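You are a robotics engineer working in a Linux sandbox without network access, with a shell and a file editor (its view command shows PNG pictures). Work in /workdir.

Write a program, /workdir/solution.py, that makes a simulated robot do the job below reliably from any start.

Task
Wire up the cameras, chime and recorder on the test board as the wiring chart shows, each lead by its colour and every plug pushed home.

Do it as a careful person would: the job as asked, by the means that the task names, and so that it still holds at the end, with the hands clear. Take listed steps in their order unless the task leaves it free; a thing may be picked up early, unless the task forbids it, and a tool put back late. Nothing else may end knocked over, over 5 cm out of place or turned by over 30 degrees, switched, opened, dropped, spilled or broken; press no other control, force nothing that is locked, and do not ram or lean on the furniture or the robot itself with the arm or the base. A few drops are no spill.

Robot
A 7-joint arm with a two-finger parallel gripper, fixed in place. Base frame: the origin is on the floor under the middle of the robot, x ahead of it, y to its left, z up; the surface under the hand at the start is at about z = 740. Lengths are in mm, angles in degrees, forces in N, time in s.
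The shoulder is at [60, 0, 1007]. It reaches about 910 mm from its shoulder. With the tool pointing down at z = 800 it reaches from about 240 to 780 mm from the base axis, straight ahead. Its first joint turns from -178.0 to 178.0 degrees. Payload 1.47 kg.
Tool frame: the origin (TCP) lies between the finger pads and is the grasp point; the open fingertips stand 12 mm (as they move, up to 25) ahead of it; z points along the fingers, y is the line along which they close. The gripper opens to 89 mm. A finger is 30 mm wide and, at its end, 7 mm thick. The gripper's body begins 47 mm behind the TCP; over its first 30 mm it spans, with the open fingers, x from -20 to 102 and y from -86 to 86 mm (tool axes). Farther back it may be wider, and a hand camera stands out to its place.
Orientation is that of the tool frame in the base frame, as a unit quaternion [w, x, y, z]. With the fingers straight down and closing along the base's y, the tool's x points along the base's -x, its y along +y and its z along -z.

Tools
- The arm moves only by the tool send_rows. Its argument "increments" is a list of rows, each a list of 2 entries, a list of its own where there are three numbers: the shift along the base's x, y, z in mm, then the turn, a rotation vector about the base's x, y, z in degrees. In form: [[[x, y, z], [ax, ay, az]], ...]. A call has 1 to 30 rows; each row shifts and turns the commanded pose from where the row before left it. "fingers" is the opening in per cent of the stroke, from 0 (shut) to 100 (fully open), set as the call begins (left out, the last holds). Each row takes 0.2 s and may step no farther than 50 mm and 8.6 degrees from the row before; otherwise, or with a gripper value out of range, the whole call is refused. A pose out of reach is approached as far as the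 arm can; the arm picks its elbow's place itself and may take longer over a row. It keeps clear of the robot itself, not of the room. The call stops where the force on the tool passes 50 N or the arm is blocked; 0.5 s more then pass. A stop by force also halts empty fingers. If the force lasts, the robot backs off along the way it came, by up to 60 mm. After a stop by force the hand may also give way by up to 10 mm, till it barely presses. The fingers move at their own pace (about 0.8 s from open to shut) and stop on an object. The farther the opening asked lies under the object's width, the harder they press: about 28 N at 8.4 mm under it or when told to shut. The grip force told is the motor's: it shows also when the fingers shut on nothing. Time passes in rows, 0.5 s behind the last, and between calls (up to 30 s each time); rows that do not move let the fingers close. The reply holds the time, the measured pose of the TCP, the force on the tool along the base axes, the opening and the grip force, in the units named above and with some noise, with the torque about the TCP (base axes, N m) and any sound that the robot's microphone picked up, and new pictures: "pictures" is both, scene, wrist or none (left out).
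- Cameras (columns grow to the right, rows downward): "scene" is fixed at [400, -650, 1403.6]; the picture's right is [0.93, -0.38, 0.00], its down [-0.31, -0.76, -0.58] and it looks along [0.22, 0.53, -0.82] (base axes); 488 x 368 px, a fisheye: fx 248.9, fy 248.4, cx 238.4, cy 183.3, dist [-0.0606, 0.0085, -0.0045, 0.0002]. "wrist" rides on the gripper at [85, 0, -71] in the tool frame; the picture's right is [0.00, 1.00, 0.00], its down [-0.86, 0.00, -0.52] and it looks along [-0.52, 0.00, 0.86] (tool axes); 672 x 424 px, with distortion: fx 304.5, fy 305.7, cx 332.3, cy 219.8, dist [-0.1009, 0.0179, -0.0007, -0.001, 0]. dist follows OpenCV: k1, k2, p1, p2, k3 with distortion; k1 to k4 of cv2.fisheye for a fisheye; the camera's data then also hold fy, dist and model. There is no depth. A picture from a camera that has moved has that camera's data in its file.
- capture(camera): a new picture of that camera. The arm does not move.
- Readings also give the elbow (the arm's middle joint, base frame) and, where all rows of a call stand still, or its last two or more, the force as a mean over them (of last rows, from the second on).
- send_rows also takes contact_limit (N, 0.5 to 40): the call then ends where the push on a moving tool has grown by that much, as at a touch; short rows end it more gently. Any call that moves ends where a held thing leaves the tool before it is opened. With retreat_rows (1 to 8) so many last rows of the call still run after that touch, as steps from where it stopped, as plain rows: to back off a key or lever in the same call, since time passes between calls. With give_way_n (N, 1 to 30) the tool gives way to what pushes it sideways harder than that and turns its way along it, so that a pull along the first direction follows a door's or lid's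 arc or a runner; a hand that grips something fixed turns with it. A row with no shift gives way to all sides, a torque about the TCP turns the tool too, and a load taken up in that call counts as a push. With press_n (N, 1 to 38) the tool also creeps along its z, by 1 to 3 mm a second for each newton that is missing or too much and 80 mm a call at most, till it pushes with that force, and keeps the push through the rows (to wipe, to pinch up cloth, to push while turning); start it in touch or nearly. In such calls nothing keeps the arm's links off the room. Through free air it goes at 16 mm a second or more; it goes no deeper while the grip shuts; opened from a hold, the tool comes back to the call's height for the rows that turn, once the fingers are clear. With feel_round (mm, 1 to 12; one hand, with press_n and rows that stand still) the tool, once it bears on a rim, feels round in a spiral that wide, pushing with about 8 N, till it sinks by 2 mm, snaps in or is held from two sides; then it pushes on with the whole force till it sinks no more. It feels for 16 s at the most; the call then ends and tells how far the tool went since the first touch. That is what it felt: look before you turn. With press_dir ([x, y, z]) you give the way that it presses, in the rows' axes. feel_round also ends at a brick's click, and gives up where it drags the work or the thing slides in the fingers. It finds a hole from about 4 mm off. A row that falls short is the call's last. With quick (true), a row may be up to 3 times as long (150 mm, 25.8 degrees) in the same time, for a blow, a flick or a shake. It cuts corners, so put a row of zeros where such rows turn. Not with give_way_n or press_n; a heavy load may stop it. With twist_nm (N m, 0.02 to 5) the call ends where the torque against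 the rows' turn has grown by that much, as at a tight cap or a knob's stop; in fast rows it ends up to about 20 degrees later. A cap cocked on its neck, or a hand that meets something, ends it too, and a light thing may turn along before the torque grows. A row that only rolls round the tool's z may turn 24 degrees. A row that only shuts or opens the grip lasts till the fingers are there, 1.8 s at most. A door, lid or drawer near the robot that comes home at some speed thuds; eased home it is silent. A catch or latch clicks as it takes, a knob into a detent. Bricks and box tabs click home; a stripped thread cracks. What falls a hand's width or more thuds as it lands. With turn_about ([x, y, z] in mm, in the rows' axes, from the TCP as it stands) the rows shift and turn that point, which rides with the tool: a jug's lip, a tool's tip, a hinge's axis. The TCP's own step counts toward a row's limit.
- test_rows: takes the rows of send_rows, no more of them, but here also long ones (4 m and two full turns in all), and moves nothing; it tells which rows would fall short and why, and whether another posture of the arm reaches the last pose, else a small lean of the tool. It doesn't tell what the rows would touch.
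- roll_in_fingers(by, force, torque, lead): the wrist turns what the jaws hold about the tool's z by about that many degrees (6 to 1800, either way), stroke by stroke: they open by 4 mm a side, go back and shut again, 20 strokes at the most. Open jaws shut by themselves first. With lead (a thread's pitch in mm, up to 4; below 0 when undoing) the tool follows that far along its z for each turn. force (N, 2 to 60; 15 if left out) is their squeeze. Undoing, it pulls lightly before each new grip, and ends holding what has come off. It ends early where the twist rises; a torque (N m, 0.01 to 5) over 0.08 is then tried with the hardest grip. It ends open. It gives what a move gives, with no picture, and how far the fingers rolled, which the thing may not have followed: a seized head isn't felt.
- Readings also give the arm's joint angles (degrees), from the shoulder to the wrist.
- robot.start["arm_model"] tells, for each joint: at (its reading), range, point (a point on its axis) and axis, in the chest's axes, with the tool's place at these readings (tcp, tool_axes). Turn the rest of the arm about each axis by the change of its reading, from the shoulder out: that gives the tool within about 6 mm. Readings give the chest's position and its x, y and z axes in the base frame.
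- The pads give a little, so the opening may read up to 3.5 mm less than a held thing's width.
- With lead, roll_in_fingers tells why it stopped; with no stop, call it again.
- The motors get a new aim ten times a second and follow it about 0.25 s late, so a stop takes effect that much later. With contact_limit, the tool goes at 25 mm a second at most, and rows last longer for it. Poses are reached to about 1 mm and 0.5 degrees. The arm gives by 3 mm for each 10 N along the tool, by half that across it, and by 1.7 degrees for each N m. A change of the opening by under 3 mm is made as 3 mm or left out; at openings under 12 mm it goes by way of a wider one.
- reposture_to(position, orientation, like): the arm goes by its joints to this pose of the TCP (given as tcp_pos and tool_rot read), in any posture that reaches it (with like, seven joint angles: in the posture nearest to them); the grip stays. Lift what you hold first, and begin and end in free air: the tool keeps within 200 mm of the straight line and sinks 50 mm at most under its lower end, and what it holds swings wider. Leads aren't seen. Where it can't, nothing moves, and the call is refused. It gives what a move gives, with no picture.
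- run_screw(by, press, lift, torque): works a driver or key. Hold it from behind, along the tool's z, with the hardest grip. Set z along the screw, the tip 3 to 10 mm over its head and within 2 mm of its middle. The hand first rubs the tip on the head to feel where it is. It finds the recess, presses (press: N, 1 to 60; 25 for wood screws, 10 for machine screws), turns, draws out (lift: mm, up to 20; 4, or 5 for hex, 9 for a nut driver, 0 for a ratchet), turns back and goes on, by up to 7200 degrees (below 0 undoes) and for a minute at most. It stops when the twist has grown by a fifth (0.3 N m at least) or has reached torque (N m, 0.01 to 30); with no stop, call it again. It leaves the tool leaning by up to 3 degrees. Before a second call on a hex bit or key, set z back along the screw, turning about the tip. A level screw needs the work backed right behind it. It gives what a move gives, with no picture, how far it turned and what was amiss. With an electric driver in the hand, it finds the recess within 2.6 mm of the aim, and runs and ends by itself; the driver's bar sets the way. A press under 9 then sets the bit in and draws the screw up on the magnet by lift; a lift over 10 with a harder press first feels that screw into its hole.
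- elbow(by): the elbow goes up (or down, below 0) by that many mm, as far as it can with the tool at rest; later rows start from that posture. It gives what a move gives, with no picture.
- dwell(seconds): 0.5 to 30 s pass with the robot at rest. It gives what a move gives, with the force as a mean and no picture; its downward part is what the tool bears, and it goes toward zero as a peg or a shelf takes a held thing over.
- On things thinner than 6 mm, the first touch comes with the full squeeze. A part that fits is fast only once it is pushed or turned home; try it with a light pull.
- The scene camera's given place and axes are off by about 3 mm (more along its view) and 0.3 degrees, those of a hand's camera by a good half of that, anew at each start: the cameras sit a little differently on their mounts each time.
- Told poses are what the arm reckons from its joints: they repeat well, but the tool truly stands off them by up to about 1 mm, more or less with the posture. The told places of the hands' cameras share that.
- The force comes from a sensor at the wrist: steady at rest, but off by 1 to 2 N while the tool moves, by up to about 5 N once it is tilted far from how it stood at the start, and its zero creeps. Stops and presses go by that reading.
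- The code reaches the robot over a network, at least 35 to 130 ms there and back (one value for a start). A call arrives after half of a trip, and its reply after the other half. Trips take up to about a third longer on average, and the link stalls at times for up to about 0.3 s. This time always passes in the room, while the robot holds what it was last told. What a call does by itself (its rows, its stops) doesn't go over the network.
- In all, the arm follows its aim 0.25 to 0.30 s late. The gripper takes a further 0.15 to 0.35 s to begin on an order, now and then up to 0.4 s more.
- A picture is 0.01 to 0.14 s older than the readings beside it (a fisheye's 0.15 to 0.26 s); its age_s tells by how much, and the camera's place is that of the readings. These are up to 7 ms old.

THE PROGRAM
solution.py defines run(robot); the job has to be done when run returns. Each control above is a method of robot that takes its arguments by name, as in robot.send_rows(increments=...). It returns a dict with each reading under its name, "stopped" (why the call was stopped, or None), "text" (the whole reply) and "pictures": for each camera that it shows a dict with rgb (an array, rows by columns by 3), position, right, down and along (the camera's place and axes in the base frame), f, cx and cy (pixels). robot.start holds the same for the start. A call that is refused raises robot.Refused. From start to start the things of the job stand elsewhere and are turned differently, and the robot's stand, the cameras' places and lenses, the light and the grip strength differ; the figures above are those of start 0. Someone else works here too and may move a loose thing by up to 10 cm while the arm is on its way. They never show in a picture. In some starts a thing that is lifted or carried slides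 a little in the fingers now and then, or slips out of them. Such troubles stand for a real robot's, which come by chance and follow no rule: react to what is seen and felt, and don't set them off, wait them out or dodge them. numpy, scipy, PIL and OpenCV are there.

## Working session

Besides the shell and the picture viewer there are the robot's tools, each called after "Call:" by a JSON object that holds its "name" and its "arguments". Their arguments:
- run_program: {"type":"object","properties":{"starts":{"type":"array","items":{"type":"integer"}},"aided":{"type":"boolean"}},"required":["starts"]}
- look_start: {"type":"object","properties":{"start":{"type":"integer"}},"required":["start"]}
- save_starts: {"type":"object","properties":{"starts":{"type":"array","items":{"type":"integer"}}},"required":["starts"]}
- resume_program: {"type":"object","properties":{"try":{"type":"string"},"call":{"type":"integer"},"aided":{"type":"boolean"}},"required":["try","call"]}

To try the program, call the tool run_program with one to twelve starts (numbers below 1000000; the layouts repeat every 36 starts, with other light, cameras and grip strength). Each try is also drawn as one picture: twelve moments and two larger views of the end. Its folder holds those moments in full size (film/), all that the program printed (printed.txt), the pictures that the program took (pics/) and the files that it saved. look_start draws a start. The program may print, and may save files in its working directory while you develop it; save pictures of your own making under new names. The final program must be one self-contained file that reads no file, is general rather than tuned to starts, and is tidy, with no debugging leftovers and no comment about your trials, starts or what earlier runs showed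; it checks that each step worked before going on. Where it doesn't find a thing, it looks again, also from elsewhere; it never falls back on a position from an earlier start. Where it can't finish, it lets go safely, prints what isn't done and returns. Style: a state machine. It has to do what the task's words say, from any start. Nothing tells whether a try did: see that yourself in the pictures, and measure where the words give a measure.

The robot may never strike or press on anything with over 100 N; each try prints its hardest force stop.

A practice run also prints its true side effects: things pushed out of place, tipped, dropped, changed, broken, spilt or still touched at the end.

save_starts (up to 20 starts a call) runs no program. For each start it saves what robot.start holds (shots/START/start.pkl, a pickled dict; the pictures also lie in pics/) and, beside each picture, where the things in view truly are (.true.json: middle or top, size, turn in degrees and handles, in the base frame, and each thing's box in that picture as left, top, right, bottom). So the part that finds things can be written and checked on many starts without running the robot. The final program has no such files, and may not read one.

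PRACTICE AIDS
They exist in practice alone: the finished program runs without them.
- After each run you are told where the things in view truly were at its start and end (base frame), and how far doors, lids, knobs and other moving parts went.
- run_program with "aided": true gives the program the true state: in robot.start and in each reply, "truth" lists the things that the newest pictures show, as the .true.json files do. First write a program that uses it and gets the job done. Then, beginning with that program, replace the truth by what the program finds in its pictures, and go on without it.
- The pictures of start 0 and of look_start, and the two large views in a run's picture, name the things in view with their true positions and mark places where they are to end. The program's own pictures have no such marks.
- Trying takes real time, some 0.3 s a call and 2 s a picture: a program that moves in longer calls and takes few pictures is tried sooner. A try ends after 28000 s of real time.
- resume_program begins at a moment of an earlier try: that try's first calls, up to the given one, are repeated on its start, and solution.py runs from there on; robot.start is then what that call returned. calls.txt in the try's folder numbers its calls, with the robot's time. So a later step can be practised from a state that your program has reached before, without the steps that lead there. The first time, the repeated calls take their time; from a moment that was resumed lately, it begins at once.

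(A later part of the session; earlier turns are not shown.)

```bash
cd /workdir && ls runs | tail -15 && wc solution.py && ls runs/033_start472
```

```text
032_start440
032_start442
032_start464
033_start468
033_start469
033_start470
033_start471
033_start472
033_start473
033_start474
033_start476
033_start477
033_start478
033_start479
033_start481
 1150  6615 55894 solution.py
calls.txt
film
film.png
pics
printed.txt
solution.py
```

```bash
cd /workdir && grep -n -i "stop" runs/033_start472/calls.txt | head -20; head -20 runs/033_start472/calls.txt | cut -c1-250; cat runs/033_start472/printed.txt | tail
```

```text
1 5.5 s send_rows
2 8.2 s send_rows
3 12.9 s send_rows
4 16.6 s send_rows
5 18.0 s send_rows
6 19.4 s send_rows
7 20.9 s send_rows
8 22.1 s send_rows
9 25.6 s send_rows
10 28.4 s send_rows
11 29.8 s send_rows
12 31.2 s send_rows
13 32.7 s send_rows
14 34.1 s send_rows
15 39.0 s send_rows
16 41.6 s send_rows
17 43.0 s send_rows
18 44.5 s send_rows
19 45.9 s send_rows
20 47.3 s send_rows
All ten plugs are home.
```

View /workdir/runs/033_start472/film.png

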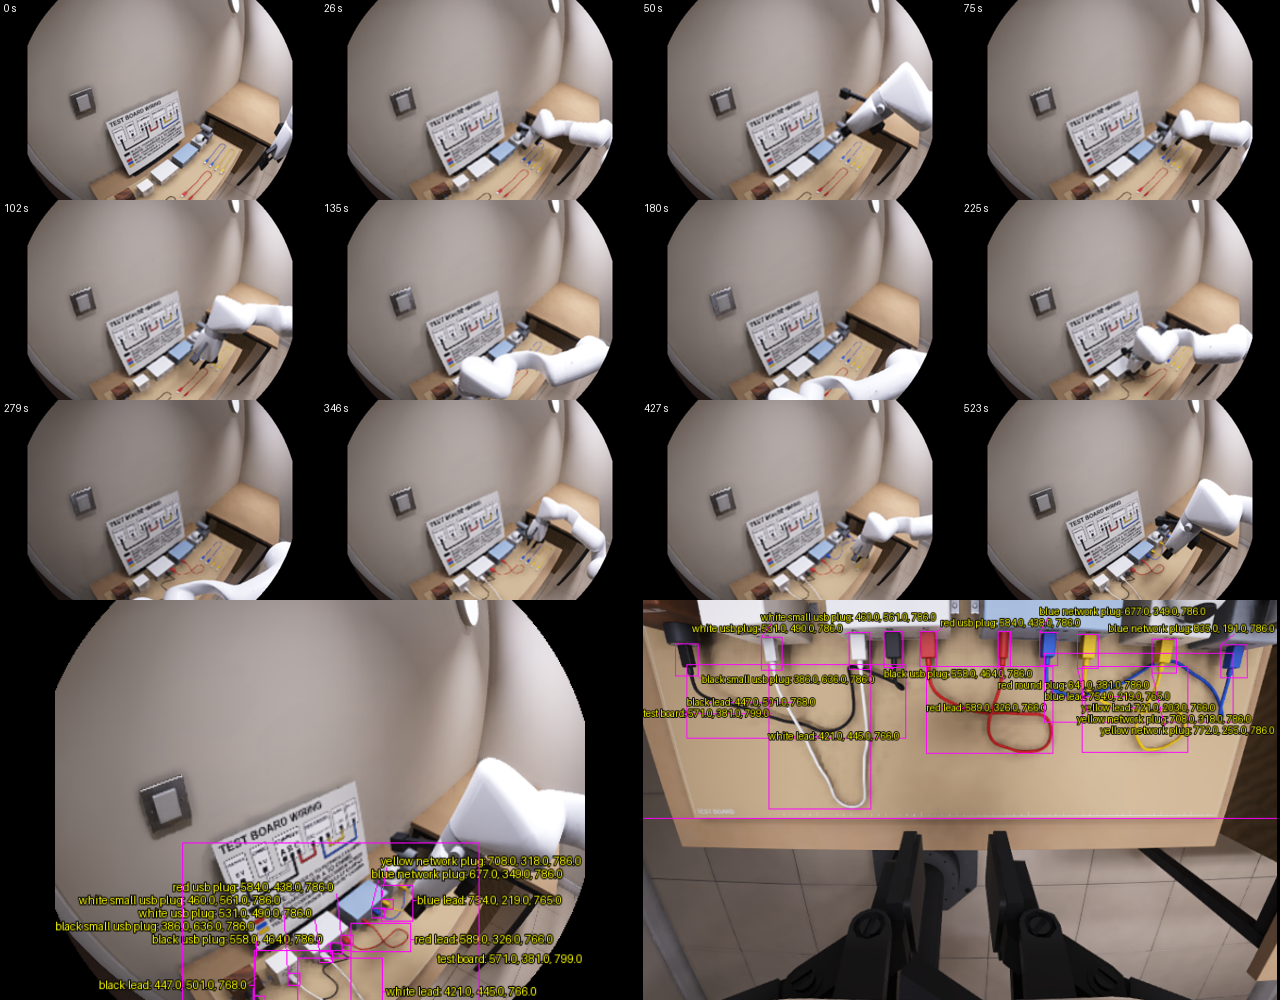

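```bash
cd /workdir && sed -n 1,420p solution.py
```

```text
"""Wire up the test board: five coloured leads, ten plugs, as the wiring chart shows.

Board frame (mm): origin on the board's top, under the line of the sockets; u runs along that
line to the right, v into the sockets, z up.  The hand's attitude is given as a heading (where
the tool's x, and so a held plug's tip, points; 90 = into the sockets), a tilt and a roll.
"""
from collections import Counter, namedtuple
from contextlib import suppress
from enum import Enum, auto

import cv2
import numpy as np
from scipy.optimize import least_squares, minimize
from scipy.signal import find_peaks
from scipy.spatial.transform import Rotation

# ---------------------------------------------------------------- the parts

Kind = namedtuple("Kind", "name width height nose body boot nose_width")
USB = Kind("USB", 16.0, 9.0, 9.0, 26.0, 8.0, 12.0)
SMALL = Kind("small USB", 13.0, 8.0, 6.5, 24.0, 8.0, 8.0)
ROUND = Kind("round", 11.0, 11.0, 9.5, 26.5, 8.0, 5.5)
NETWORK = Kind("network", 14.0, 12.0, 13.0, 24.0, 8.0, 11.5)

Socket = namedtuple("Socket", "name u kind hole tilt")      # tilt: lifts the camera over the device
SOCKETS = (
    Socket("peephole camera", -308.8, SMALL, (9.5, 4.0), 5),
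    Socket("chime", -203.8, SMALL, (9.5, 4.0), 5),
    Socket("charger A", -103.8, USB, (13.0, 5.6), 3),
    Socket("charger B", -66.8, USB, (13.0, 5.6), 3),
    Socket("charger C", -29.9, USB, (13.0, 5.6), 3),
    Socket("recorder DC", 51.0, ROUND, (6.5, 6.5), 3),
    Socket("recorder CAM A", 99.0, NETWORK, (12.6, 9.0), 3),
    Socket("recorder CAM B", 143.05, NETWORK, (12.6, 9.0), 3),
    Socket("turret camera", 233.0, NETWORK, (12.6, 9.0), 12),
    Socket("bullet camera", 323.1, NETWORK, (12.6, 9.0), 12),
)
SOCKET_Z = 38.05
BOARD_Z = 748.0                          # rough height of the board's top in the base frame
BOX_Z = 62.0                             # top of the charger and the recorder
CHARGER = (-127.5, -6.0, 0.0, 80.0)      # u from, u to, v from, v to
RECORDER = (27.5, 167.0, 0.0, 80.0)

FINGERTIP = 25.0                         # from the TCP to the edge of the nearly shut fingers
PAD = 15.0                               # half a finger's width
OPEN = 31                                # per cent: clears any plug, and fits between two
TILT = 12.0                              # for looking and pushing
CAMERA = np.array([85.0, 0.0, -71.0 - FINGERTIP])   # from the fingertips, tool axes
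RIGHT, INWARD, UP = np.eye(3)
STILL = (np.zeros(3), np.zeros(3))


def about_z(degrees):
    return Rotation.from_euler("z", degrees, degrees=True).as_matrix()


def way(heading):
    return about_z(heading)[:, 0]


def azimuth(point):
    return np.degrees(np.arctan2(point[1], point[0]))


def attitude(heading, tilt, roll=0.0):
    """The tool's axes: fingers down, tipped toward the heading by tilt, rolled about it."""
    lean = Rotation.from_euler("ZXY", [heading, roll, -tilt], degrees=True).as_matrix()
    return lean @ np.diag([1.0, -1.0, -1.0])


def nearest_turn(angle, reference):
    return reference + (angle - reference + 180.0) % 360.0 - 180.0


def peak(scores):
    """The highest score, its (column, row) to a fraction of a cell, and whether it is inside."""
    _, top, _, (i, j) = cv2.minMaxLoc(scores)
    if not (0 < i < scores.shape[1] - 1 and 0 < j < scores.shape[0] - 1):
        return top, np.array([i, j], float), False
    offsets = [(a - c) / (2 * min(a - 2 * b + c, -1e-9))
               for a, b, c in (scores[j, i - 1:i + 2], scores[j - 1:j + 2, i])]
    return top, np.array([i, j]) + offsets, True


# ---------------------------------------------------------------- pictures

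class View:
    """A picture of the hand camera, with the camera's place in the base frame."""

    def __init__(self, picture):
        self.rgb = np.asarray(picture["rgb"])[..., :3].astype(np.float32)
        self.told_place = np.array(picture["position"], float)
        self.told_axes = np.array([picture["right"], picture["down"], picture["along"]], float).T
        self.lens = (picture["f"], picture["fy"], picture["cx"], picture["cy"], *picture["dist"][:4])
        self.correct(np.zeros(6))

    def correct(self, mount):
        """Allow for how the camera sits on its mount: a shift and a turn in its own axes."""
        self.place = self.told_place + self.told_axes @ mount[:3]
        self.axes = self.told_axes @ Rotation.from_rotvec(mount[3:], degrees=True).as_matrix()

    def slopes(self, points):
        q = (points - self.place) @ self.axes
        depth = np.maximum(q[..., 2], 1.0)
        return q[..., 0] / depth, q[..., 1] / depth

    def project(self, points):
        fx, fy, cx, cy, k1, k2, p1, p2 = self.lens
        x, y = self.slopes(points)
        r2 = np.minimum(x * x + y * y, 4.0)
        gain = 1 + k1 * r2 + k2 * r2 * r2
        return np.stack([fx * (x * gain + 2 * p1 * x * y + p2 * (r2 + 2 * x * x)) + cx,
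                         fy * (y * gain + p1 * (r2 + 2 * y * y) + 2 * p2 * x * y) + cy], -1)

    def sample(self, points):
        """The colours at a grid of points, and which of them are in view, clear of the fingers."""
        pixels = self.project(points).astype(np.float32)
        rows, columns = self.rgb.shape[:2]
        x, y = self.slopes(points)
        fingers = (y > 0.08) & (np.abs(x) < np.maximum(0.24, 1.2 * y)) | (y > 0.62)
        seen = ((pixels >= 0) & (pixels <= [columns - 1, rows - 1])).all(-1) & ~fingers
        colours = cv2.remap(self.rgb, pixels, None, cv2.INTER_CUBIC, borderMode=cv2.BORDER_REPLICATE)
        return np.clip(colours, 0, 255), seen

    def aim(self, z):
        """Where the middle of the picture meets a level plane."""
        return self.place + self.axes[:, 2] * (z - self.place[2]) / self.axes[2, 2]


def grid(middle, across, down, half_across, half_down, step):
    """Points of a plane about its middle, as rows and columns."""
    n, m = int(round(half_across / step)), int(round(half_down / step))
    a, b = np.meshgrid(np.arange(-n, n + 1) * step, np.arange(-m, m + 1) * step)
    return middle + a[..., None] * across + b[..., None] * down


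def disc(size):
    return cv2.getStructuringElement(cv2.MORPH_ELLIPSE, (size, size))


def ramp(values, low, high):
    return np.clip((values - low) / (high - low), 0.0, 1.0)


def blueness(colours):
    return np.log((colours[..., 2] + 10) / (colours[..., 0] + 10))


# ---------------------------------------------------------------- the board

class Board:
    """Where the board and its sockets are, and how the hand camera sits, from all sightings."""

    def __init__(self, origin, yaw):
        self.mount = np.zeros(6)
        self.felt = []                       # heights at which the fingers touched the board's top
        self.braced_yaw = None               # known once the board has been surveyed against the stand
        self.place(origin, yaw)

    def place(self, origin, yaw):
        """Start afresh from a rough pose."""
        self.origin, self.yaw = np.array(origin, float), float(yaw)
        self.origin[2] += self.floor()
        self.offsets = np.zeros((len(SOCKETS), 3))

    @property
    def axes(self):
        return about_z(self.yaw)

    def to_base(self, points):
        return self.origin + np.asarray(points, float) @ self.axes.T

    def from_base(self, points):
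        return (np.asarray(points, float) - self.origin) @ self.axes

    def socket(self, index):
        return self.offsets[index] + [SOCKETS[index].u, 0.0, SOCKET_Z]

    def floor(self):
        """The height of the board's top as lately felt: the arm's own error goes with its posture."""
        return np.median(self.felt[-5:]) - self.origin[2] if self.felt else 0.0

    def faces(self, view, index):
        """Whether a picture shows the place of a socket, and not too aslant."""
        middle = self.to_base(self.socket(index))
        across, inward, up = self.axes.T
        ray = middle - view.place
        near = 0.35 * np.linalg.norm(ray) < ray @ inward and np.linalg.norm(ray) < 330
        return near and view.sample(grid(middle, across, up, 9, 7, 1.0))[1].all()

    def find_hole(self, view, index):
        """The middle of a socket's hole near where it should be, or None."""
        step, rim, reach = 0.25, 2.5, 12.0
        width, height = SOCKETS[index].hole
        middle = self.to_base(self.socket(index))
        across, _, up = self.axes.T
        plan = grid(np.zeros(2), *np.eye(2), width / 2 + rim, height / 2 + rim, step)
        if SOCKETS[index].kind is ROUND:
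            outside = np.linalg.norm(plan, axis=-1) - width / 2
        else:
            outside = (np.abs(plan) - [width / 2, height / 2]).max(-1)
        face, _ = view.sample(grid(middle, across, up, width / 2 + rim + reach, height / 2 + rim + reach, step))
        scores = cv2.matchTemplate(face.mean(-1), np.tanh(outside / 0.7).astype(np.float32), cv2.TM_CCOEFF_NORMED)
        score, cell, inside = peak(scores)
        if score < 0.83 or not inside:
            return None
        du, dz = (cell - (np.array(scores.shape[::-1]) - 1) / 2) * step
        return middle + du * across + dz * up

    def misses(self, view, sockets):
        """How far from its place the hole lies, for each of these sockets that a picture faces."""
        holes = {index: self.find_hole(view, index) for index in sockets if self.faces(view, index)}
        return [np.inf if hole is None else np.linalg.norm(self.from_base(hole) - self.socket(index))
                for index, hole in holes.items()]

    def adjust(self, views, sockets):
        """Fit the board's pose, its sockets and the camera's mount to the holes in these pictures;
        tells whether that went well."""
        sightings = []
        for view in views:
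            holes = {index: self.find_hole(view, index) for index in sockets if self.faces(view, index)}
            pixels = {index: view.project(hole) for index, hole in holes.items() if hole is not None}
            if pixels:
                sightings.append((view, list(pixels), np.array(list(pixels.values()))))
        if len({index for _, indices, _ in sightings for index in indices}) <= len(sockets) / 2:
            return False
        first = self.braced_yaw is None
        expected = np.concatenate([self.origin + self.floor() * UP, [self.yaw if first else self.braced_yaw],
                                   self.mount, self.offsets.ravel()])
        yaw_and_mount = np.array([0.7, 1.5, 1.5, 3.0, 0.2, 0.2, 0.2]) * (1.0 if first else 0.2)
        spread = np.concatenate([[8, 8, 0.2 if self.felt else 1.5], yaw_and_mount, np.full(self.offsets.size, 0.35)])

        def errors(x):
            self.origin, self.yaw, self.mount, self.offsets = x[:3], x[3], x[4:10], x[10:].reshape(-1, 3)
            holes = self.to_base([self.socket(index) for index in range(len(SOCKETS))])
            for view in views:
                view.correct(self.mount)
            return np.concatenate([view.project(holes[indices]) - pixels for view, indices, pixels in sightings])

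        best = least_squares(lambda x: np.concatenate([errors(x).ravel() / 0.4, (x - expected) / spread]), expected,
                             loss="soft_l1", f_scale=2.0, x_scale="jac", max_nfev=30).x
        good = np.median(np.linalg.norm(errors(best), axis=1)) < 1.0
        if good:
            self.braced_yaw = self.yaw
        else:
            errors(expected)
        return good


def guess_board(view):
    """The best match for the charger's white and the recorder's pale blue top on the wood, as
    (score, origin, yaw)."""
    step, own = 4.0, np.array([20.0, 10.0, BOX_Z])
    u, v = np.moveaxis(grid(own[:2], *np.eye(2), 168, 88, step), -1, 0)
    model = sum(blue * ((u > u0) & (u < u1) & (v > v0) & (v < v1))
                for blue, (u0, u1, v0, v1) in ((1.0, CHARGER), (1.5, RECORDER))).astype(np.float32)
    middle, guesses = view.aim(BOARD_Z + BOX_Z), []
    for yaw in azimuth(middle) - 90 + np.arange(-72, 73, 4):
        points = grid(middle, way(yaw), way(yaw + 90), 640, 560, step)
        colours, seen = view.sample(points)
        blue = np.clip(blueness(cv2.medianBlur(colours, 3)), -0.5, 0.35)
        blue[~seen | (colours.max(-1) < 60)] = np.median(blue[seen])
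        _, score, _, (i, j) = cv2.minMaxLoc(cv2.matchTemplate(blue, model, cv2.TM_CCOEFF_NORMED))
        guesses.append((score, points[j + model.shape[0] // 2, i + model.shape[1] // 2] - about_z(yaw) @ own, yaw))
    return max(guesses, key=lambda guess: guess[0])


def find_board(view):
    """The board's origin and yaw, by the outlines of those two tops, or None."""
    score, origin, yaw = guess_board(view)
    rim, outward = [], []
    for u0, u1, v0, v1 in (RECORDER, CHARGER):
        corners = np.array([[u0, v0], [u1, v0], [u1, v1], [u0, v1], [u0, v0]])
        for a, b in zip(corners, corners[1:]):
            rim.append(np.linspace(a, b, 22)[1:-1])
            outward.append([np.array([b[1] - a[1], a[0] - b[0]]) / np.linalg.norm(b - a)])
    rim, outward = np.array(rim), np.array(outward)

    def steps(pose, gap):
        """How much the colour changes across each of the eight edges."""
        sides = []
        for shift in (-gap, gap):
            flat = (rim + shift * outward) @ about_z(pose[2])[:2, :2].T + pose[:2]
            sides.append(np.log(view.sample(np.dstack([flat, np.full(flat.shape[:2], BOARD_Z + BOX_Z)]))[0] + 10))
        return np.minimum(np.linalg.norm(sides[0] - sides[1], axis=-1), 0.6).mean(1)

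    pose = np.array([origin[0], origin[1], yaw])
    for gap in (5.0, 2.5):
        simplex = pose + np.vstack([np.zeros(3), np.diag([gap, gap, gap / 3])])
        pose = minimize(lambda p: -steps(p, gap).sum(), pose, method="Nelder-Mead",
                        options={"initial_simplex": simplex, "xatol": 0.1, "fatol": 1e-3}).x
    if score < 0.72 or np.sort(steps(pose, 3.0))[2:].mean() < 0.12:
        return None
    return np.array([pose[0], pose[1], BOARD_Z]), pose[2]


# ---------------------------------------------------------------- the chart

CHART_LEAN = 16.0
CHART_MIDDLE = np.array([0.0, 152.0, 237.0])     # of its diagram, with the board against its stand
INKS = {"black": (0.15, 0.15, 0.17), "white": (0.8, 0.8, 0.8), "red": (0.78, 0.2, 0.2),
        "blue": (0.2, 0.38, 0.8), "yellow": (0.88, 0.78, 0.3)}      # as shares of the paper's colour


def read_chart(view, board):
    """The colour of the lead for each socket, or None.

    The diagram has a row of black terminals, in the order of the sockets; a line in the lead's
    colour leaves each of them downward.
    """
    down = -np.array([0.0, np.sin(np.radians(CHART_LEAN)), np.cos(np.radians(CHART_LEAN))])
    colours, _ = view.sample(board.to_base(grid(CHART_MIDDLE, RIGHT, down, 250, 70, 1.0)))
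    shares = (colours + 1) / (cv2.blur(cv2.dilate(cv2.blur(colours, (5, 5)), disc(25)), (25, 25)) + 1)
    light = shares.max(-1)
    beside, above = cv2.blur(light, (3, 9)), cv2.blur(light, (9, 3))
    around = np.min([np.roll(beside, 10, 1), np.roll(beside, -10, 1), np.roll(above, 9, 0)], axis=0)
    terminal = cv2.dilate(around - cv2.blur(light, (9, 9)), np.ones((5, 1)))[:-25]
    rows = [(row, find_peaks(line, height=0.3, distance=12)[0]) for row, line in enumerate(terminal)]
    row, columns = max(rows, key=lambda found: terminal[found].sum())
    if len(columns) != len(SOCKETS):
        return None
    lines = [shares[row + 17:row + 22, column - 1:column + 2].mean((0, 1)) for column in columns]
    wiring = [min(INKS, key=lambda colour: np.linalg.norm(line - INKS[colour])) for line in lines]
    return wiring if all(wiring.count(colour) == 2 for colour in INKS) else None


# ---------------------------------------------------------------- the leads

Plug = namedtuple("Plug", "kind middle heading score")      # middle: of its body, as (u, v)


def outline(kind, step):
    """Points about a plug's body as (along, across), how far each is of the lead's colour, and
    how much each counts: the body's top may glare, and the bare nose mirrors whatever is near."""
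    plan = grid(np.zeros(2), *np.eye(2), 33, kind.width / 2 + 5, step)
    along, across = plan[..., 0], np.abs(plan[..., 1])
    half = kind.body / 2
    body = np.maximum(np.abs(along) - half, across - kind.width / 2)
    tail = np.maximum(along, across - np.where(along > -half - kind.boot, 3.0, 2.0))
    nose = (along > half + 1) & (along < half + kind.nose + 1) & (across < kind.nose_width / 2 + 1)
    return plan, ramp(np.minimum(body, tail), 0.7, -0.7), ~nose * np.where(body < -1.5, 0.3, 1.0)


def agreement(model, weight, correlate):
    """The weighted correlation of a model with a likeness; a faint likeness scores low."""
    weight = weight / weight.sum()
    model = model - (model * weight).sum()
    spread = np.maximum(correlate(weight, 2) - correlate(weight, 1) ** 2, 0) + 0.1 ** 2
    return correlate(model * weight, 1) / np.sqrt(spread * (model ** 2 * weight).sum())


class Scan:
    """A picture laid flat on a level plane before the sockets, as likeness to each lead's colour."""

    STEP = 0.5

    def __init__(self, view, board, z):
        self.points = grid(np.array([0.0, -108.0, z]), RIGHT, INWARD, 416, 132, self.STEP)
        colours, self.seen = view.sample(board.to_base(self.points))
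        blank = ~self.seen | (self.points[..., 1] > 1.0)
        if not blank.all():
            colours[blank] = np.median(colours[~blank], axis=0)
        wood = cv2.medianBlur(colours[::4, ::4].astype(np.uint8), 25)
        wood = cv2.resize(wood, self.seen.shape[::-1]).astype(np.float32)
        red, green, blue = np.moveaxis(np.log((colours + 10) / (wood + 10)), -1, 0)
        grey = np.minimum(ramp(blue - red, 0.05, 0.3), ramp(blue - red, 0.9, 0.65))
        dark_line = cv2.morphologyEx(np.minimum(np.maximum(red, blue), 0), cv2.MORPH_BLACKHAT, disc(17))
        self.likeness = {
            "red": ramp(red - green, 0.1, 0.6),
            "yellow": ramp(1.5 * green - 0.5 * red - blue, 0.03, 0.25),
            "blue": ramp(blue - red, 0.45, 0.9),
            "white": np.minimum(grey, ramp(red, -0.2, 0.0)),
            "black": np.maximum(np.minimum(grey, ramp(green, -0.1, -0.5)), ramp(dark_line, 0.25, 0.55)),
        }
        for likeness in self.likeness.values():
            likeness[blank] = 0
            likeness[self.glare(likeness)] = 1

    def glare(self, likeness):
        """Small patches with a lead's colour all round them: plugs' tops that mirror the light."""
        _, labels, stats, _ = cv2.connectedComponentsWithStats((likeness < 0.6).astype(np.uint8), connectivity=4)
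        small = stats[:, cv2.CC_STAT_AREA] * self.STEP ** 2 < USB.body * USB.width
        return small[labels] & (labels > 0)

    def read(self, image, places):
        cells = ((places - self.points[0, 0, :2]) / self.STEP).astype(np.float32)
        return cv2.remap(image.astype(np.float32, copy=False), cells, None, cv2.INTER_LINEAR)

    def fit(self, colour, kind, middle, heading):
        """The plug of this colour and kind that best fits near a guess."""
        plan, model, weight = outline(kind, self.STEP)
        if colour not in ("black", "white"):
            weight = np.maximum(weight, 0.5)

        def score(pose):
            found = self.read(self.likeness[colour], pose[:2] + plan @ about_z(pose[2])[:2, :2].T)
            return agreement(model, weight, lambda kernel, power: (kernel * found ** power).sum())

        guess = np.append(middle, heading)
        best = minimize(lambda pose: -score(pose), guess, method="Nelder-Mead", options={
            "initial_simplex": guess + np.vstack([np.zeros(3), np.diag([2, 2, 5])]), "xatol": 0.1, "fatol": 1e-3})
        return Plug(kind, best.x[:2], nearest_turn(best.x[2], 90), -best.fun)

    def plugs(self, colour, kinds):
        """The plugs of a lead that are in view, the clearest first."""
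        step, headings = 1.5, np.arange(0, 360, 10)
        places = self.points[::3, ::3, :2]
        likeness = cv2.blur(self.likeness[colour], (3, 3))[::3, ::3]
        plan, model, weight = outline(SMALL, self.STEP)
        square = grid(np.zeros(2), *np.eye(2), 36, 36, step)
        scores = []
        for heading in headings:
            cells = ((square @ about_z(heading)[:2, :2] - plan[0, 0]) / self.STEP).astype(np.float32)
            turned = (cv2.remap(part, cells, None, cv2.INTER_LINEAR) for part in (model, weight))
            scores.append(agreement(*turned, lambda kernel, power: cv2.filter2D(
                likeness ** power, -1, kernel, borderType=cv2.BORDER_CONSTANT)))
        best, found = np.max(scores, axis=0), []
        for _ in range(4):
            _, top, _, (i, j) = cv2.minMaxLoc(best)
            if top < 0.45:
```

```bash
cd /workdir && sed -n 420,790p solution.py
```

```text
            if top < 0.45:
                break
            heading = headings[np.argmax([score[j, i] for score in scores])]
            best[np.linalg.norm(places - places[j, i], axis=-1) < 14] = 0
            plug = max((self.fit(colour, kind, places[j, i], heading + turn) for kind in kinds for turn in (0, 180)),
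                       key=lambda fitted: fitted.score)
            if plug.score > 0.6 and all(np.linalg.norm(plug.middle - other.middle) > 10 for other in found):
                found.append(plug)
        return sorted(found, key=lambda fitted: -fitted.score)

    def shows(self, plug):
        """Whether all of a plug is in view."""
        plan = outline(plug.kind, 3.0)[0]
        return self.read(self.seen, plug.middle + plan @ about_z(plug.heading)[:2, :2].T).mean() > 0.9

    def clutter(self):
        """Where some lead lies; thin lines and specks don't count."""
        marks = [cv2.erode((likeness > 0.8).astype(np.uint8), disc(3)) for likeness in self.likeness.values()]
        return np.max(marks, axis=0)

    def crowded(self, plug):
        """Whether a lead lies where the fingers would come down beside a plug."""
        plan = grid(np.array([plug.kind.body / 2 - 2.5 - PAD, 0.0]), *np.eye(2), PAD + 1, 22, self.STEP)
        beside = np.abs(plan[..., 1]) > plug.kind.width / 2 + 3
        clutter = self.read(self.clutter(), plug.middle + plan @ about_z(plug.heading)[:2, :2].T)
        return clutter[beside].sum() * self.STEP ** 2 > 20

    def clear_spot(self, plug):
        """A place near a plug with room round it, well away from the devices and the board's edge."""
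        places = self.points[..., :2]
        along, across = np.moveaxis((places - plug.middle) @ about_z(plug.heading)[:2, :2], -1, 0)
        own = (np.abs(along) < 45) & (np.abs(across) < plug.kind.width / 2 + 3)
        room = cv2.distanceTransform(((self.clutter() == 0) | own).astype(np.uint8), cv2.DIST_L2, 3) * self.STEP
        cost = 0.08 * np.hypot(along, across) - np.minimum(room, 28) + 10 * ~self.seen
        u, v = np.moveaxis(places, -1, 0)
        cost[(np.abs(u) > 340) | (v < -195) | (v > -120)] = np.inf
        return places[np.unravel_index(cost.argmin(), cost.shape)]


# ---------------------------------------------------------------- the arm

class Blocked(Exception):
    """A move through what should be free air was stopped, or fell short."""


class Arm:
    """Moves the edge of the fingertips in the board's frame and keeps the last reply.

    Rows add to the commanded pose, and the arm settles a little off that pose each time, so
    moves start from a running estimate of the commanded pose and not from a single reading.
    """

    def __init__(self, robot):
        self.robot, self.reply = robot, robot.start
        self.board = Board([0.0, 0.0, BOARD_Z], 0.0)
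        self.heard = ""
        self.settle()

    def settle(self):
        """Take the last reading as the commanded pose."""
        self.aim, self.aim_turn = self.measured()
        self.readings = 1

    def measured(self):
        w, x, y, z = self.reply["tool_rot"]
        return np.array(self.reply["tcp_pos"], float), Rotation.from_quat([x, y, z, w])

    def in_board(self, tcp, turn):
        """The fingertips' place and the angles; the joints tell the heading's whole turn."""
        axes = self.board.axes.T @ turn.as_matrix()
        heading, roll, pitch = Rotation.from_matrix(axes @ attitude(0, 0)).as_euler("ZXY", degrees=True)
        joints = self.reply["joint angles"]
        wound = joints[0] + joints[2] - joints[4] - joints[6] - self.board.yaw
        return (self.board.from_base(tcp) + FINGERTIP * axes[:, 2],
                np.array([nearest_turn(heading, wound), -pitch, roll]))

    @property
    def tip(self):
        return self.in_board(*self.measured())[0]

    @property
    def angles(self):
        return self.in_board(*self.measured())[1]

    @property
    def width(self):
        return self.reply["gripper_width"]

    @property
    def force(self):
        return self.board.axes.T @ self.reply["wrist_force"]

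    @property
    def short(self):
        return "out of reach" in self.reply["text"]

    def increments(self, rows):
        return [[(self.board.axes @ part).tolist() for part in row] for row in rows]

    def send(self, rows, look=False, **options):
        """Run rows of (shift, turn); tells whether they ran to their end."""
        for key in ("press_dir", "turn_about"):
            if key in options:
                options[key] = (self.board.axes @ options[key]).tolist()
        if look:
            options["pictures"] = "wrist"
        increments = self.increments(rows)
        self.reply = self.robot.send_rows(increments=increments, **options)
        self.heard += self.reply["text"].partition("heard")[2].split("\n")[0]
        for shift, turn in increments:
            self.aim = self.aim + shift
            self.aim_turn = Rotation.from_rotvec(turn, degrees=True) * self.aim_turn
        tcp, turn = self.measured()
        astray = self.reply["stopped"] or self.short or "press_n" in options or np.linalg.norm(tcp - self.aim) > 4.0
        self.readings = 1 if astray else min(self.readings + 1, 8)
        self.aim = self.aim + (tcp - self.aim) / self.readings
        self.aim_turn = Rotation.from_rotvec((turn * self.aim_turn.inv()).as_rotvec() / self.readings) * self.aim_turn
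        return not self.reply["stopped"]

    def path(self, stops, step, turn_step=7.5):
        """Rows that lead through the stops, each a place of the fingertips and its angles."""
        tip, angles = self.in_board(self.aim, self.aim_turn)
        rows, axes = [], attitude(*angles)
        tcp = tip - FINGERTIP * axes[:, 2]
        for goal, goal_angles in stops:
            shift = np.asarray(goal, float) - tip
            turn = np.append(goal_angles, 0.0)[:3] - angles
            count = 1 + int(max(np.linalg.norm(shift) / step, np.linalg.norm(turn) / turn_step))
            for _ in range(count):
                tip, angles = tip + shift / count, angles + turn / count
                new_axes = attitude(*angles)
                new_tcp = tip - FINGERTIP * new_axes[:, 2]
                rows.append((new_tcp - tcp, Rotation.from_matrix(new_axes @ axes.T).as_rotvec(degrees=True)))
                tcp, axes = new_tcp, new_axes
        return rows

    def move(self, *stops, step=40.0, look=False, **options):
        """Go through the stops in free air; with look, take a picture at the last, or as near it as may be."""
        rows = self.path(stops, step) + [STILL] * look
        for first in range(0, len(rows), 30):
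            if not self.send(rows[first:first + 30], look=look and first + 30 >= len(rows), **options):
                raise Blocked(self.reply["stopped"])
            if self.short:
                break
        if look:
            return self.view()
        if self.short and np.linalg.norm(self.tip - stops[-1][0]) > 3.0:
            raise Blocked("out of reach")
        return None

    def slide(self, shift, step, **options):
        """A straight move without a turn; tells whether it ran to its end."""
        count = int(np.ceil(np.linalg.norm(shift) / step))
        return self.send([(np.asarray(shift, float) / count, np.zeros(3))] * count, **options)

    def press(self, force, ahead, rows, **options):
        """Press toward the devices; the rows move the point that lies so far ahead of the fingertips."""
        point = FINGERTIP * attitude(*self.angles)[:, 2] + ahead * INWARD
        self.send(rows, press_n=force, press_dir=INWARD, turn_about=point, **options)

    def fingers(self, opening):
        self.send([STILL] * 2, fingers=opening)

    def reaches(self, *stops):
        rows = self.increments(self.path(stops, 1e3, turn_step=30))
        return "would fall short" not in self.robot.test_rows(increments=rows)["text"]

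    def wound_up(self):
        """Whether the elbow has drifted so far aside that a joint may soon meet its end."""
        joints = self.reply["joint angles"]
        return abs(joints[2]) > 50 or abs(joints[4]) > 75

    def unwind(self):
        """Keep the tool's pose, with the heading away from the robot, and bring the elbow back on top."""
        tcp = self.reply["tcp_pos"]
        self.reply = self.robot.reposture_to(position=tcp, orientation=self.reply["tool_rot"],
                                             like=[float(azimuth(tcp)), 0, 0, 110, 0, 50, 0])
        self.settle()

    def view(self):
        """The picture of the last reply, or a new one."""
        pictures = self.reply.get("pictures") or {}
        if "wrist" not in pictures:
            pictures = self.robot.capture(camera="wrist")["pictures"]
        view = View(pictures["wrist"])
        view.correct(self.board.mount)
        return view


def under_camera(spot, heading, tilt, height):
    """The stop that has the fingertips at this height and the camera right over the spot."""
    tip = np.append(np.asarray(spot)[:2] - (attitude(heading, tilt) @ CAMERA)[:2], height)
    return tip, (heading, tilt)


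# ---------------------------------------------------------------- the job

class State(Enum):
    FIND_BOARD = auto()
    BRACE = auto()
    READ_CHART = auto()
    SURVEY = auto()
    SEARCH = auto()
    HOVER = auto()
    GRASP = auto()
    NUDGE = auto()
    INSERT = auto()
    CHECK = auto()
    RESEAT = auto()
    LAY_DOWN = auto()
    RESIGHT = auto()
    RECOVER = auto()
    INSPECT = auto()
    FINISH = auto()
    DONE = auto()


MOST_VISITS = {State.FIND_BOARD: 6, State.INSPECT: 12, State.RECOVER: 24}     # without a further plug home
MOST_GRASPS = 7                          # for one socket, in one round
MOST_SWEEPS = 3                          # for one lead, since it was last taken
MOST_HOVERS = 6                          # for one lead, since it was last taken or swept for
PUSHES = ((10, 0), (16, 0), (20, 0), (23, 0), (23, 4), (23, -4))     # N, and degrees of rocking
HARD_PUSHES = ((26, 0), (23, 8), (23, -8))
PITCHES = (0, 0, 14)                     # by vain attempts: a plug may lie with its tail propped up by its cable
SLIGHT = (SMALL, ROUND)                  # these turn in the fingers under a hard push or in a shallow hold
GIVE = 0.3                               # mm that the hand gives way for each N from the side
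CABLE = 4.6                              # fingertips this high pass over a cable on the board
HOME_GAP = 1.8                           # a plug that stands out farther than this is not home
WHITE_FADE = 1.5                         # a white plug seems so much farther out: its front is in shade
REST = ([0, -140, 260], (90, TILT))      # clear of everything

Hold = namedtuple("Hold", "tilt behind above")      # the fingertips, from the front and underside of a plug's body


def hold_at(tilt):
    """The pads end just short of the body's front, and their rear corners touch the board."""
    return Hold(tilt, 2.5 + PAD * np.cos(np.radians(tilt)), PAD * np.sin(np.radians(tilt)))


def pitched(hold, pitch):
    """The same hold with the plug's nose raised by this angle."""
    behind, above, _ = about_z(-pitch) @ [hold.behind, hold.above, 0.0]
    return Hold(hold.tilt + pitch, behind, above)


def least_tilt(place, heading):
    """The tilt that keeps the camera off the devices with the fingers down on the board at this place."""
    u, v = (place[:2] + grid(np.array([65.0, 0.0]), *np.eye(2), 40, 45, 5) @ about_z(heading)[:2, :2].T).T
    return 19 if ((v > -5) & ((u < CHARGER[0] - 25) | (u > RECORDER[1] + 15))).any() else 3


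class Job:
    """Each state is the method of its name, which returns the next state."""

    def __init__(self, robot):
        self.robot, self.arm = robot, Arm(robot)
        self.board = self.arm.board
        self.surveyed = False                # the sockets' places are known
        self.confirmed = False               # and were looked at after the last grasp
        self.wiring = None                   # the lead's colour for each socket
        self.wired = set()                   # sockets whose plug is home
        self.snapped = set()                 # sockets whose plug was heard to go home
        self.checked = set()                 # sockets whose plug was found home after the last grasp
        self.loose = {colour: [] for colour in INKS}     # plugs last seen lying on the board
        self.grasps, self.balks, self.reseats = Counter(), Counter(), Counter()      # by socket
        self.sweeps, self.hovers = Counter(), Counter()                              # by colour
        self.second_round = False
        self.colour = self.plug = self.scan = None       # the lead in work, its plug, the look at that
        self.socket = self.hold = self.gap = None
        self.gripping = False

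    def run(self):
        state, visits, most_wired = State.FIND_BOARD, Counter(), 0
        while state is not State.DONE:
            if len(self.wired) > most_wired:
                visits, most_wired = Counter(), len(self.wired)
            visits[state] += 1
            if visits[state] > MOST_VISITS.get(state, np.inf):
                state = State.FINISH
            try:
                state = getattr(self, state.name.lower())()
            except (Blocked, self.robot.Refused) as trouble:
                print(f"Stopped in {state.name}: {trouble}")
                state = State.DONE if state is State.FINISH else State.RECOVER
        if self.empty():
            print("Not done: no plug is home in", ", ".join(SOCKETS[index].name for index in self.empty()))
        else:
            print("All ten plugs are home.")

    def empty(self):
        return [index for index in range(len(SOCKETS)) if index not in self.wired]

    def nearest_empty(self, u):
        return min((SOCKETS[index].u for index in self.empty()), key=lambda place: abs(place - u))

    def wanted(self, colour):
        """The sockets that still wait for a plug of this lead."""
        return [index for index in self.empty() if self.wiring[index] == colour and self.grasps[index] < MOST_GRASPS]

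    def holding(self):
        return self.gripping and self.arm.width > 6.0

    def holding_squarely(self):
        return self.gripping and -0.9 < self.arm.width - SOCKETS[self.socket].kind.width < 1.6

    def let_go(self):
        self.gripping = False
        self.arm.fingers(OPEN)

    def go_to_rest(self):
        arm = self.arm
        arm.move((np.append(arm.tip[:2], max(arm.tip[2], 90)), arm.angles), REST)

    def mind_elbow(self):
        """The elbow drifts as the hand goes to and fro: set it right before it hampers the work."""
        if self.arm.wound_up():
            self.go_to_rest()
            with suppress(self.robot.Refused):
                self.arm.unwind()

    # ------------------------------------------------------------ the board and the chart

    def look_over(self):
        """Look at the board from above its middle and take its pose from that."""
        found = find_board(self.arm.move(under_camera([0, -70], 90, 31, 350), look=True))
        if found:
            self.board.place(*found)
        return bool(found)

    def find_board(self):
        """Look down from high up, where the board was or the camera points, and then to both sides."""
        arm, board = self.arm, self.board
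        self.surveyed = False
        bearing = azimuth(board.origin if board.origin[:2].any() else arm.view().aim(BOARD_Z))
        for turn in (0, 35, -35, 18, -18, 65, -65):
            place = board.from_base(470 * way(bearing + turn) + (BOARD_Z + 380) * UP)
            found = find_board(arm.move((place, (bearing + turn - board.yaw, 36)), look=True, fingers=0))
            if found:
                board.place(*found)
                if self.look_over():
                    return State.BRACE
        return State.FINISH

    def brace(self):
        """The board lies loose and would slide under a plug's push: ease it back till it bears
        on the chart's stand, at its middle and toward both ends."""
        arm, board, angles = self.arm, self.board, (90, TILT)
        self.mind_elbow()
        for push, near in enumerate((-30, 230, -200)):
            u = self.nearest_empty(near)
            arm.move(([u, -45, 70], angles), ([u, -35, 20], angles), step=25, fingers=0)
            arm.slide(120 * INWARD, 4.01, contact_limit=22)
            for force in (16, 24, 30):
                arm.press(force, PAD, [STILL] * 4)
            face = arm.tip[1] + PAD
            arm.move((arm.tip - 30 * INWARD, angles), (arm.tip + [0, -45, 55], angles))
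            if push == 0:
                board.origin = board.to_base(face * INWARD)
        return State.READ_CHART if self.look_over() else State.FIND_BOARD

    def read_chart(self):
        for stop in (([30, -130, 260], (180, 28, -38)), ([60, -150, 250], (180, 28, -38)),
                     ([10, -170, 280], (180, 31, -40))):
            if self.wiring is None:
                self.wiring = read_chart(self.arm.move(stop, look=True, fingers=0), self.board)
        return State.SURVEY if self.wiring else State.FIND_BOARD

    def feel_floor(self, u):
        """Touch the board's top close before the devices, while no lead hangs there yet."""
        arm, angles = self.arm, (90, TILT)
        if self.hold is None:
```

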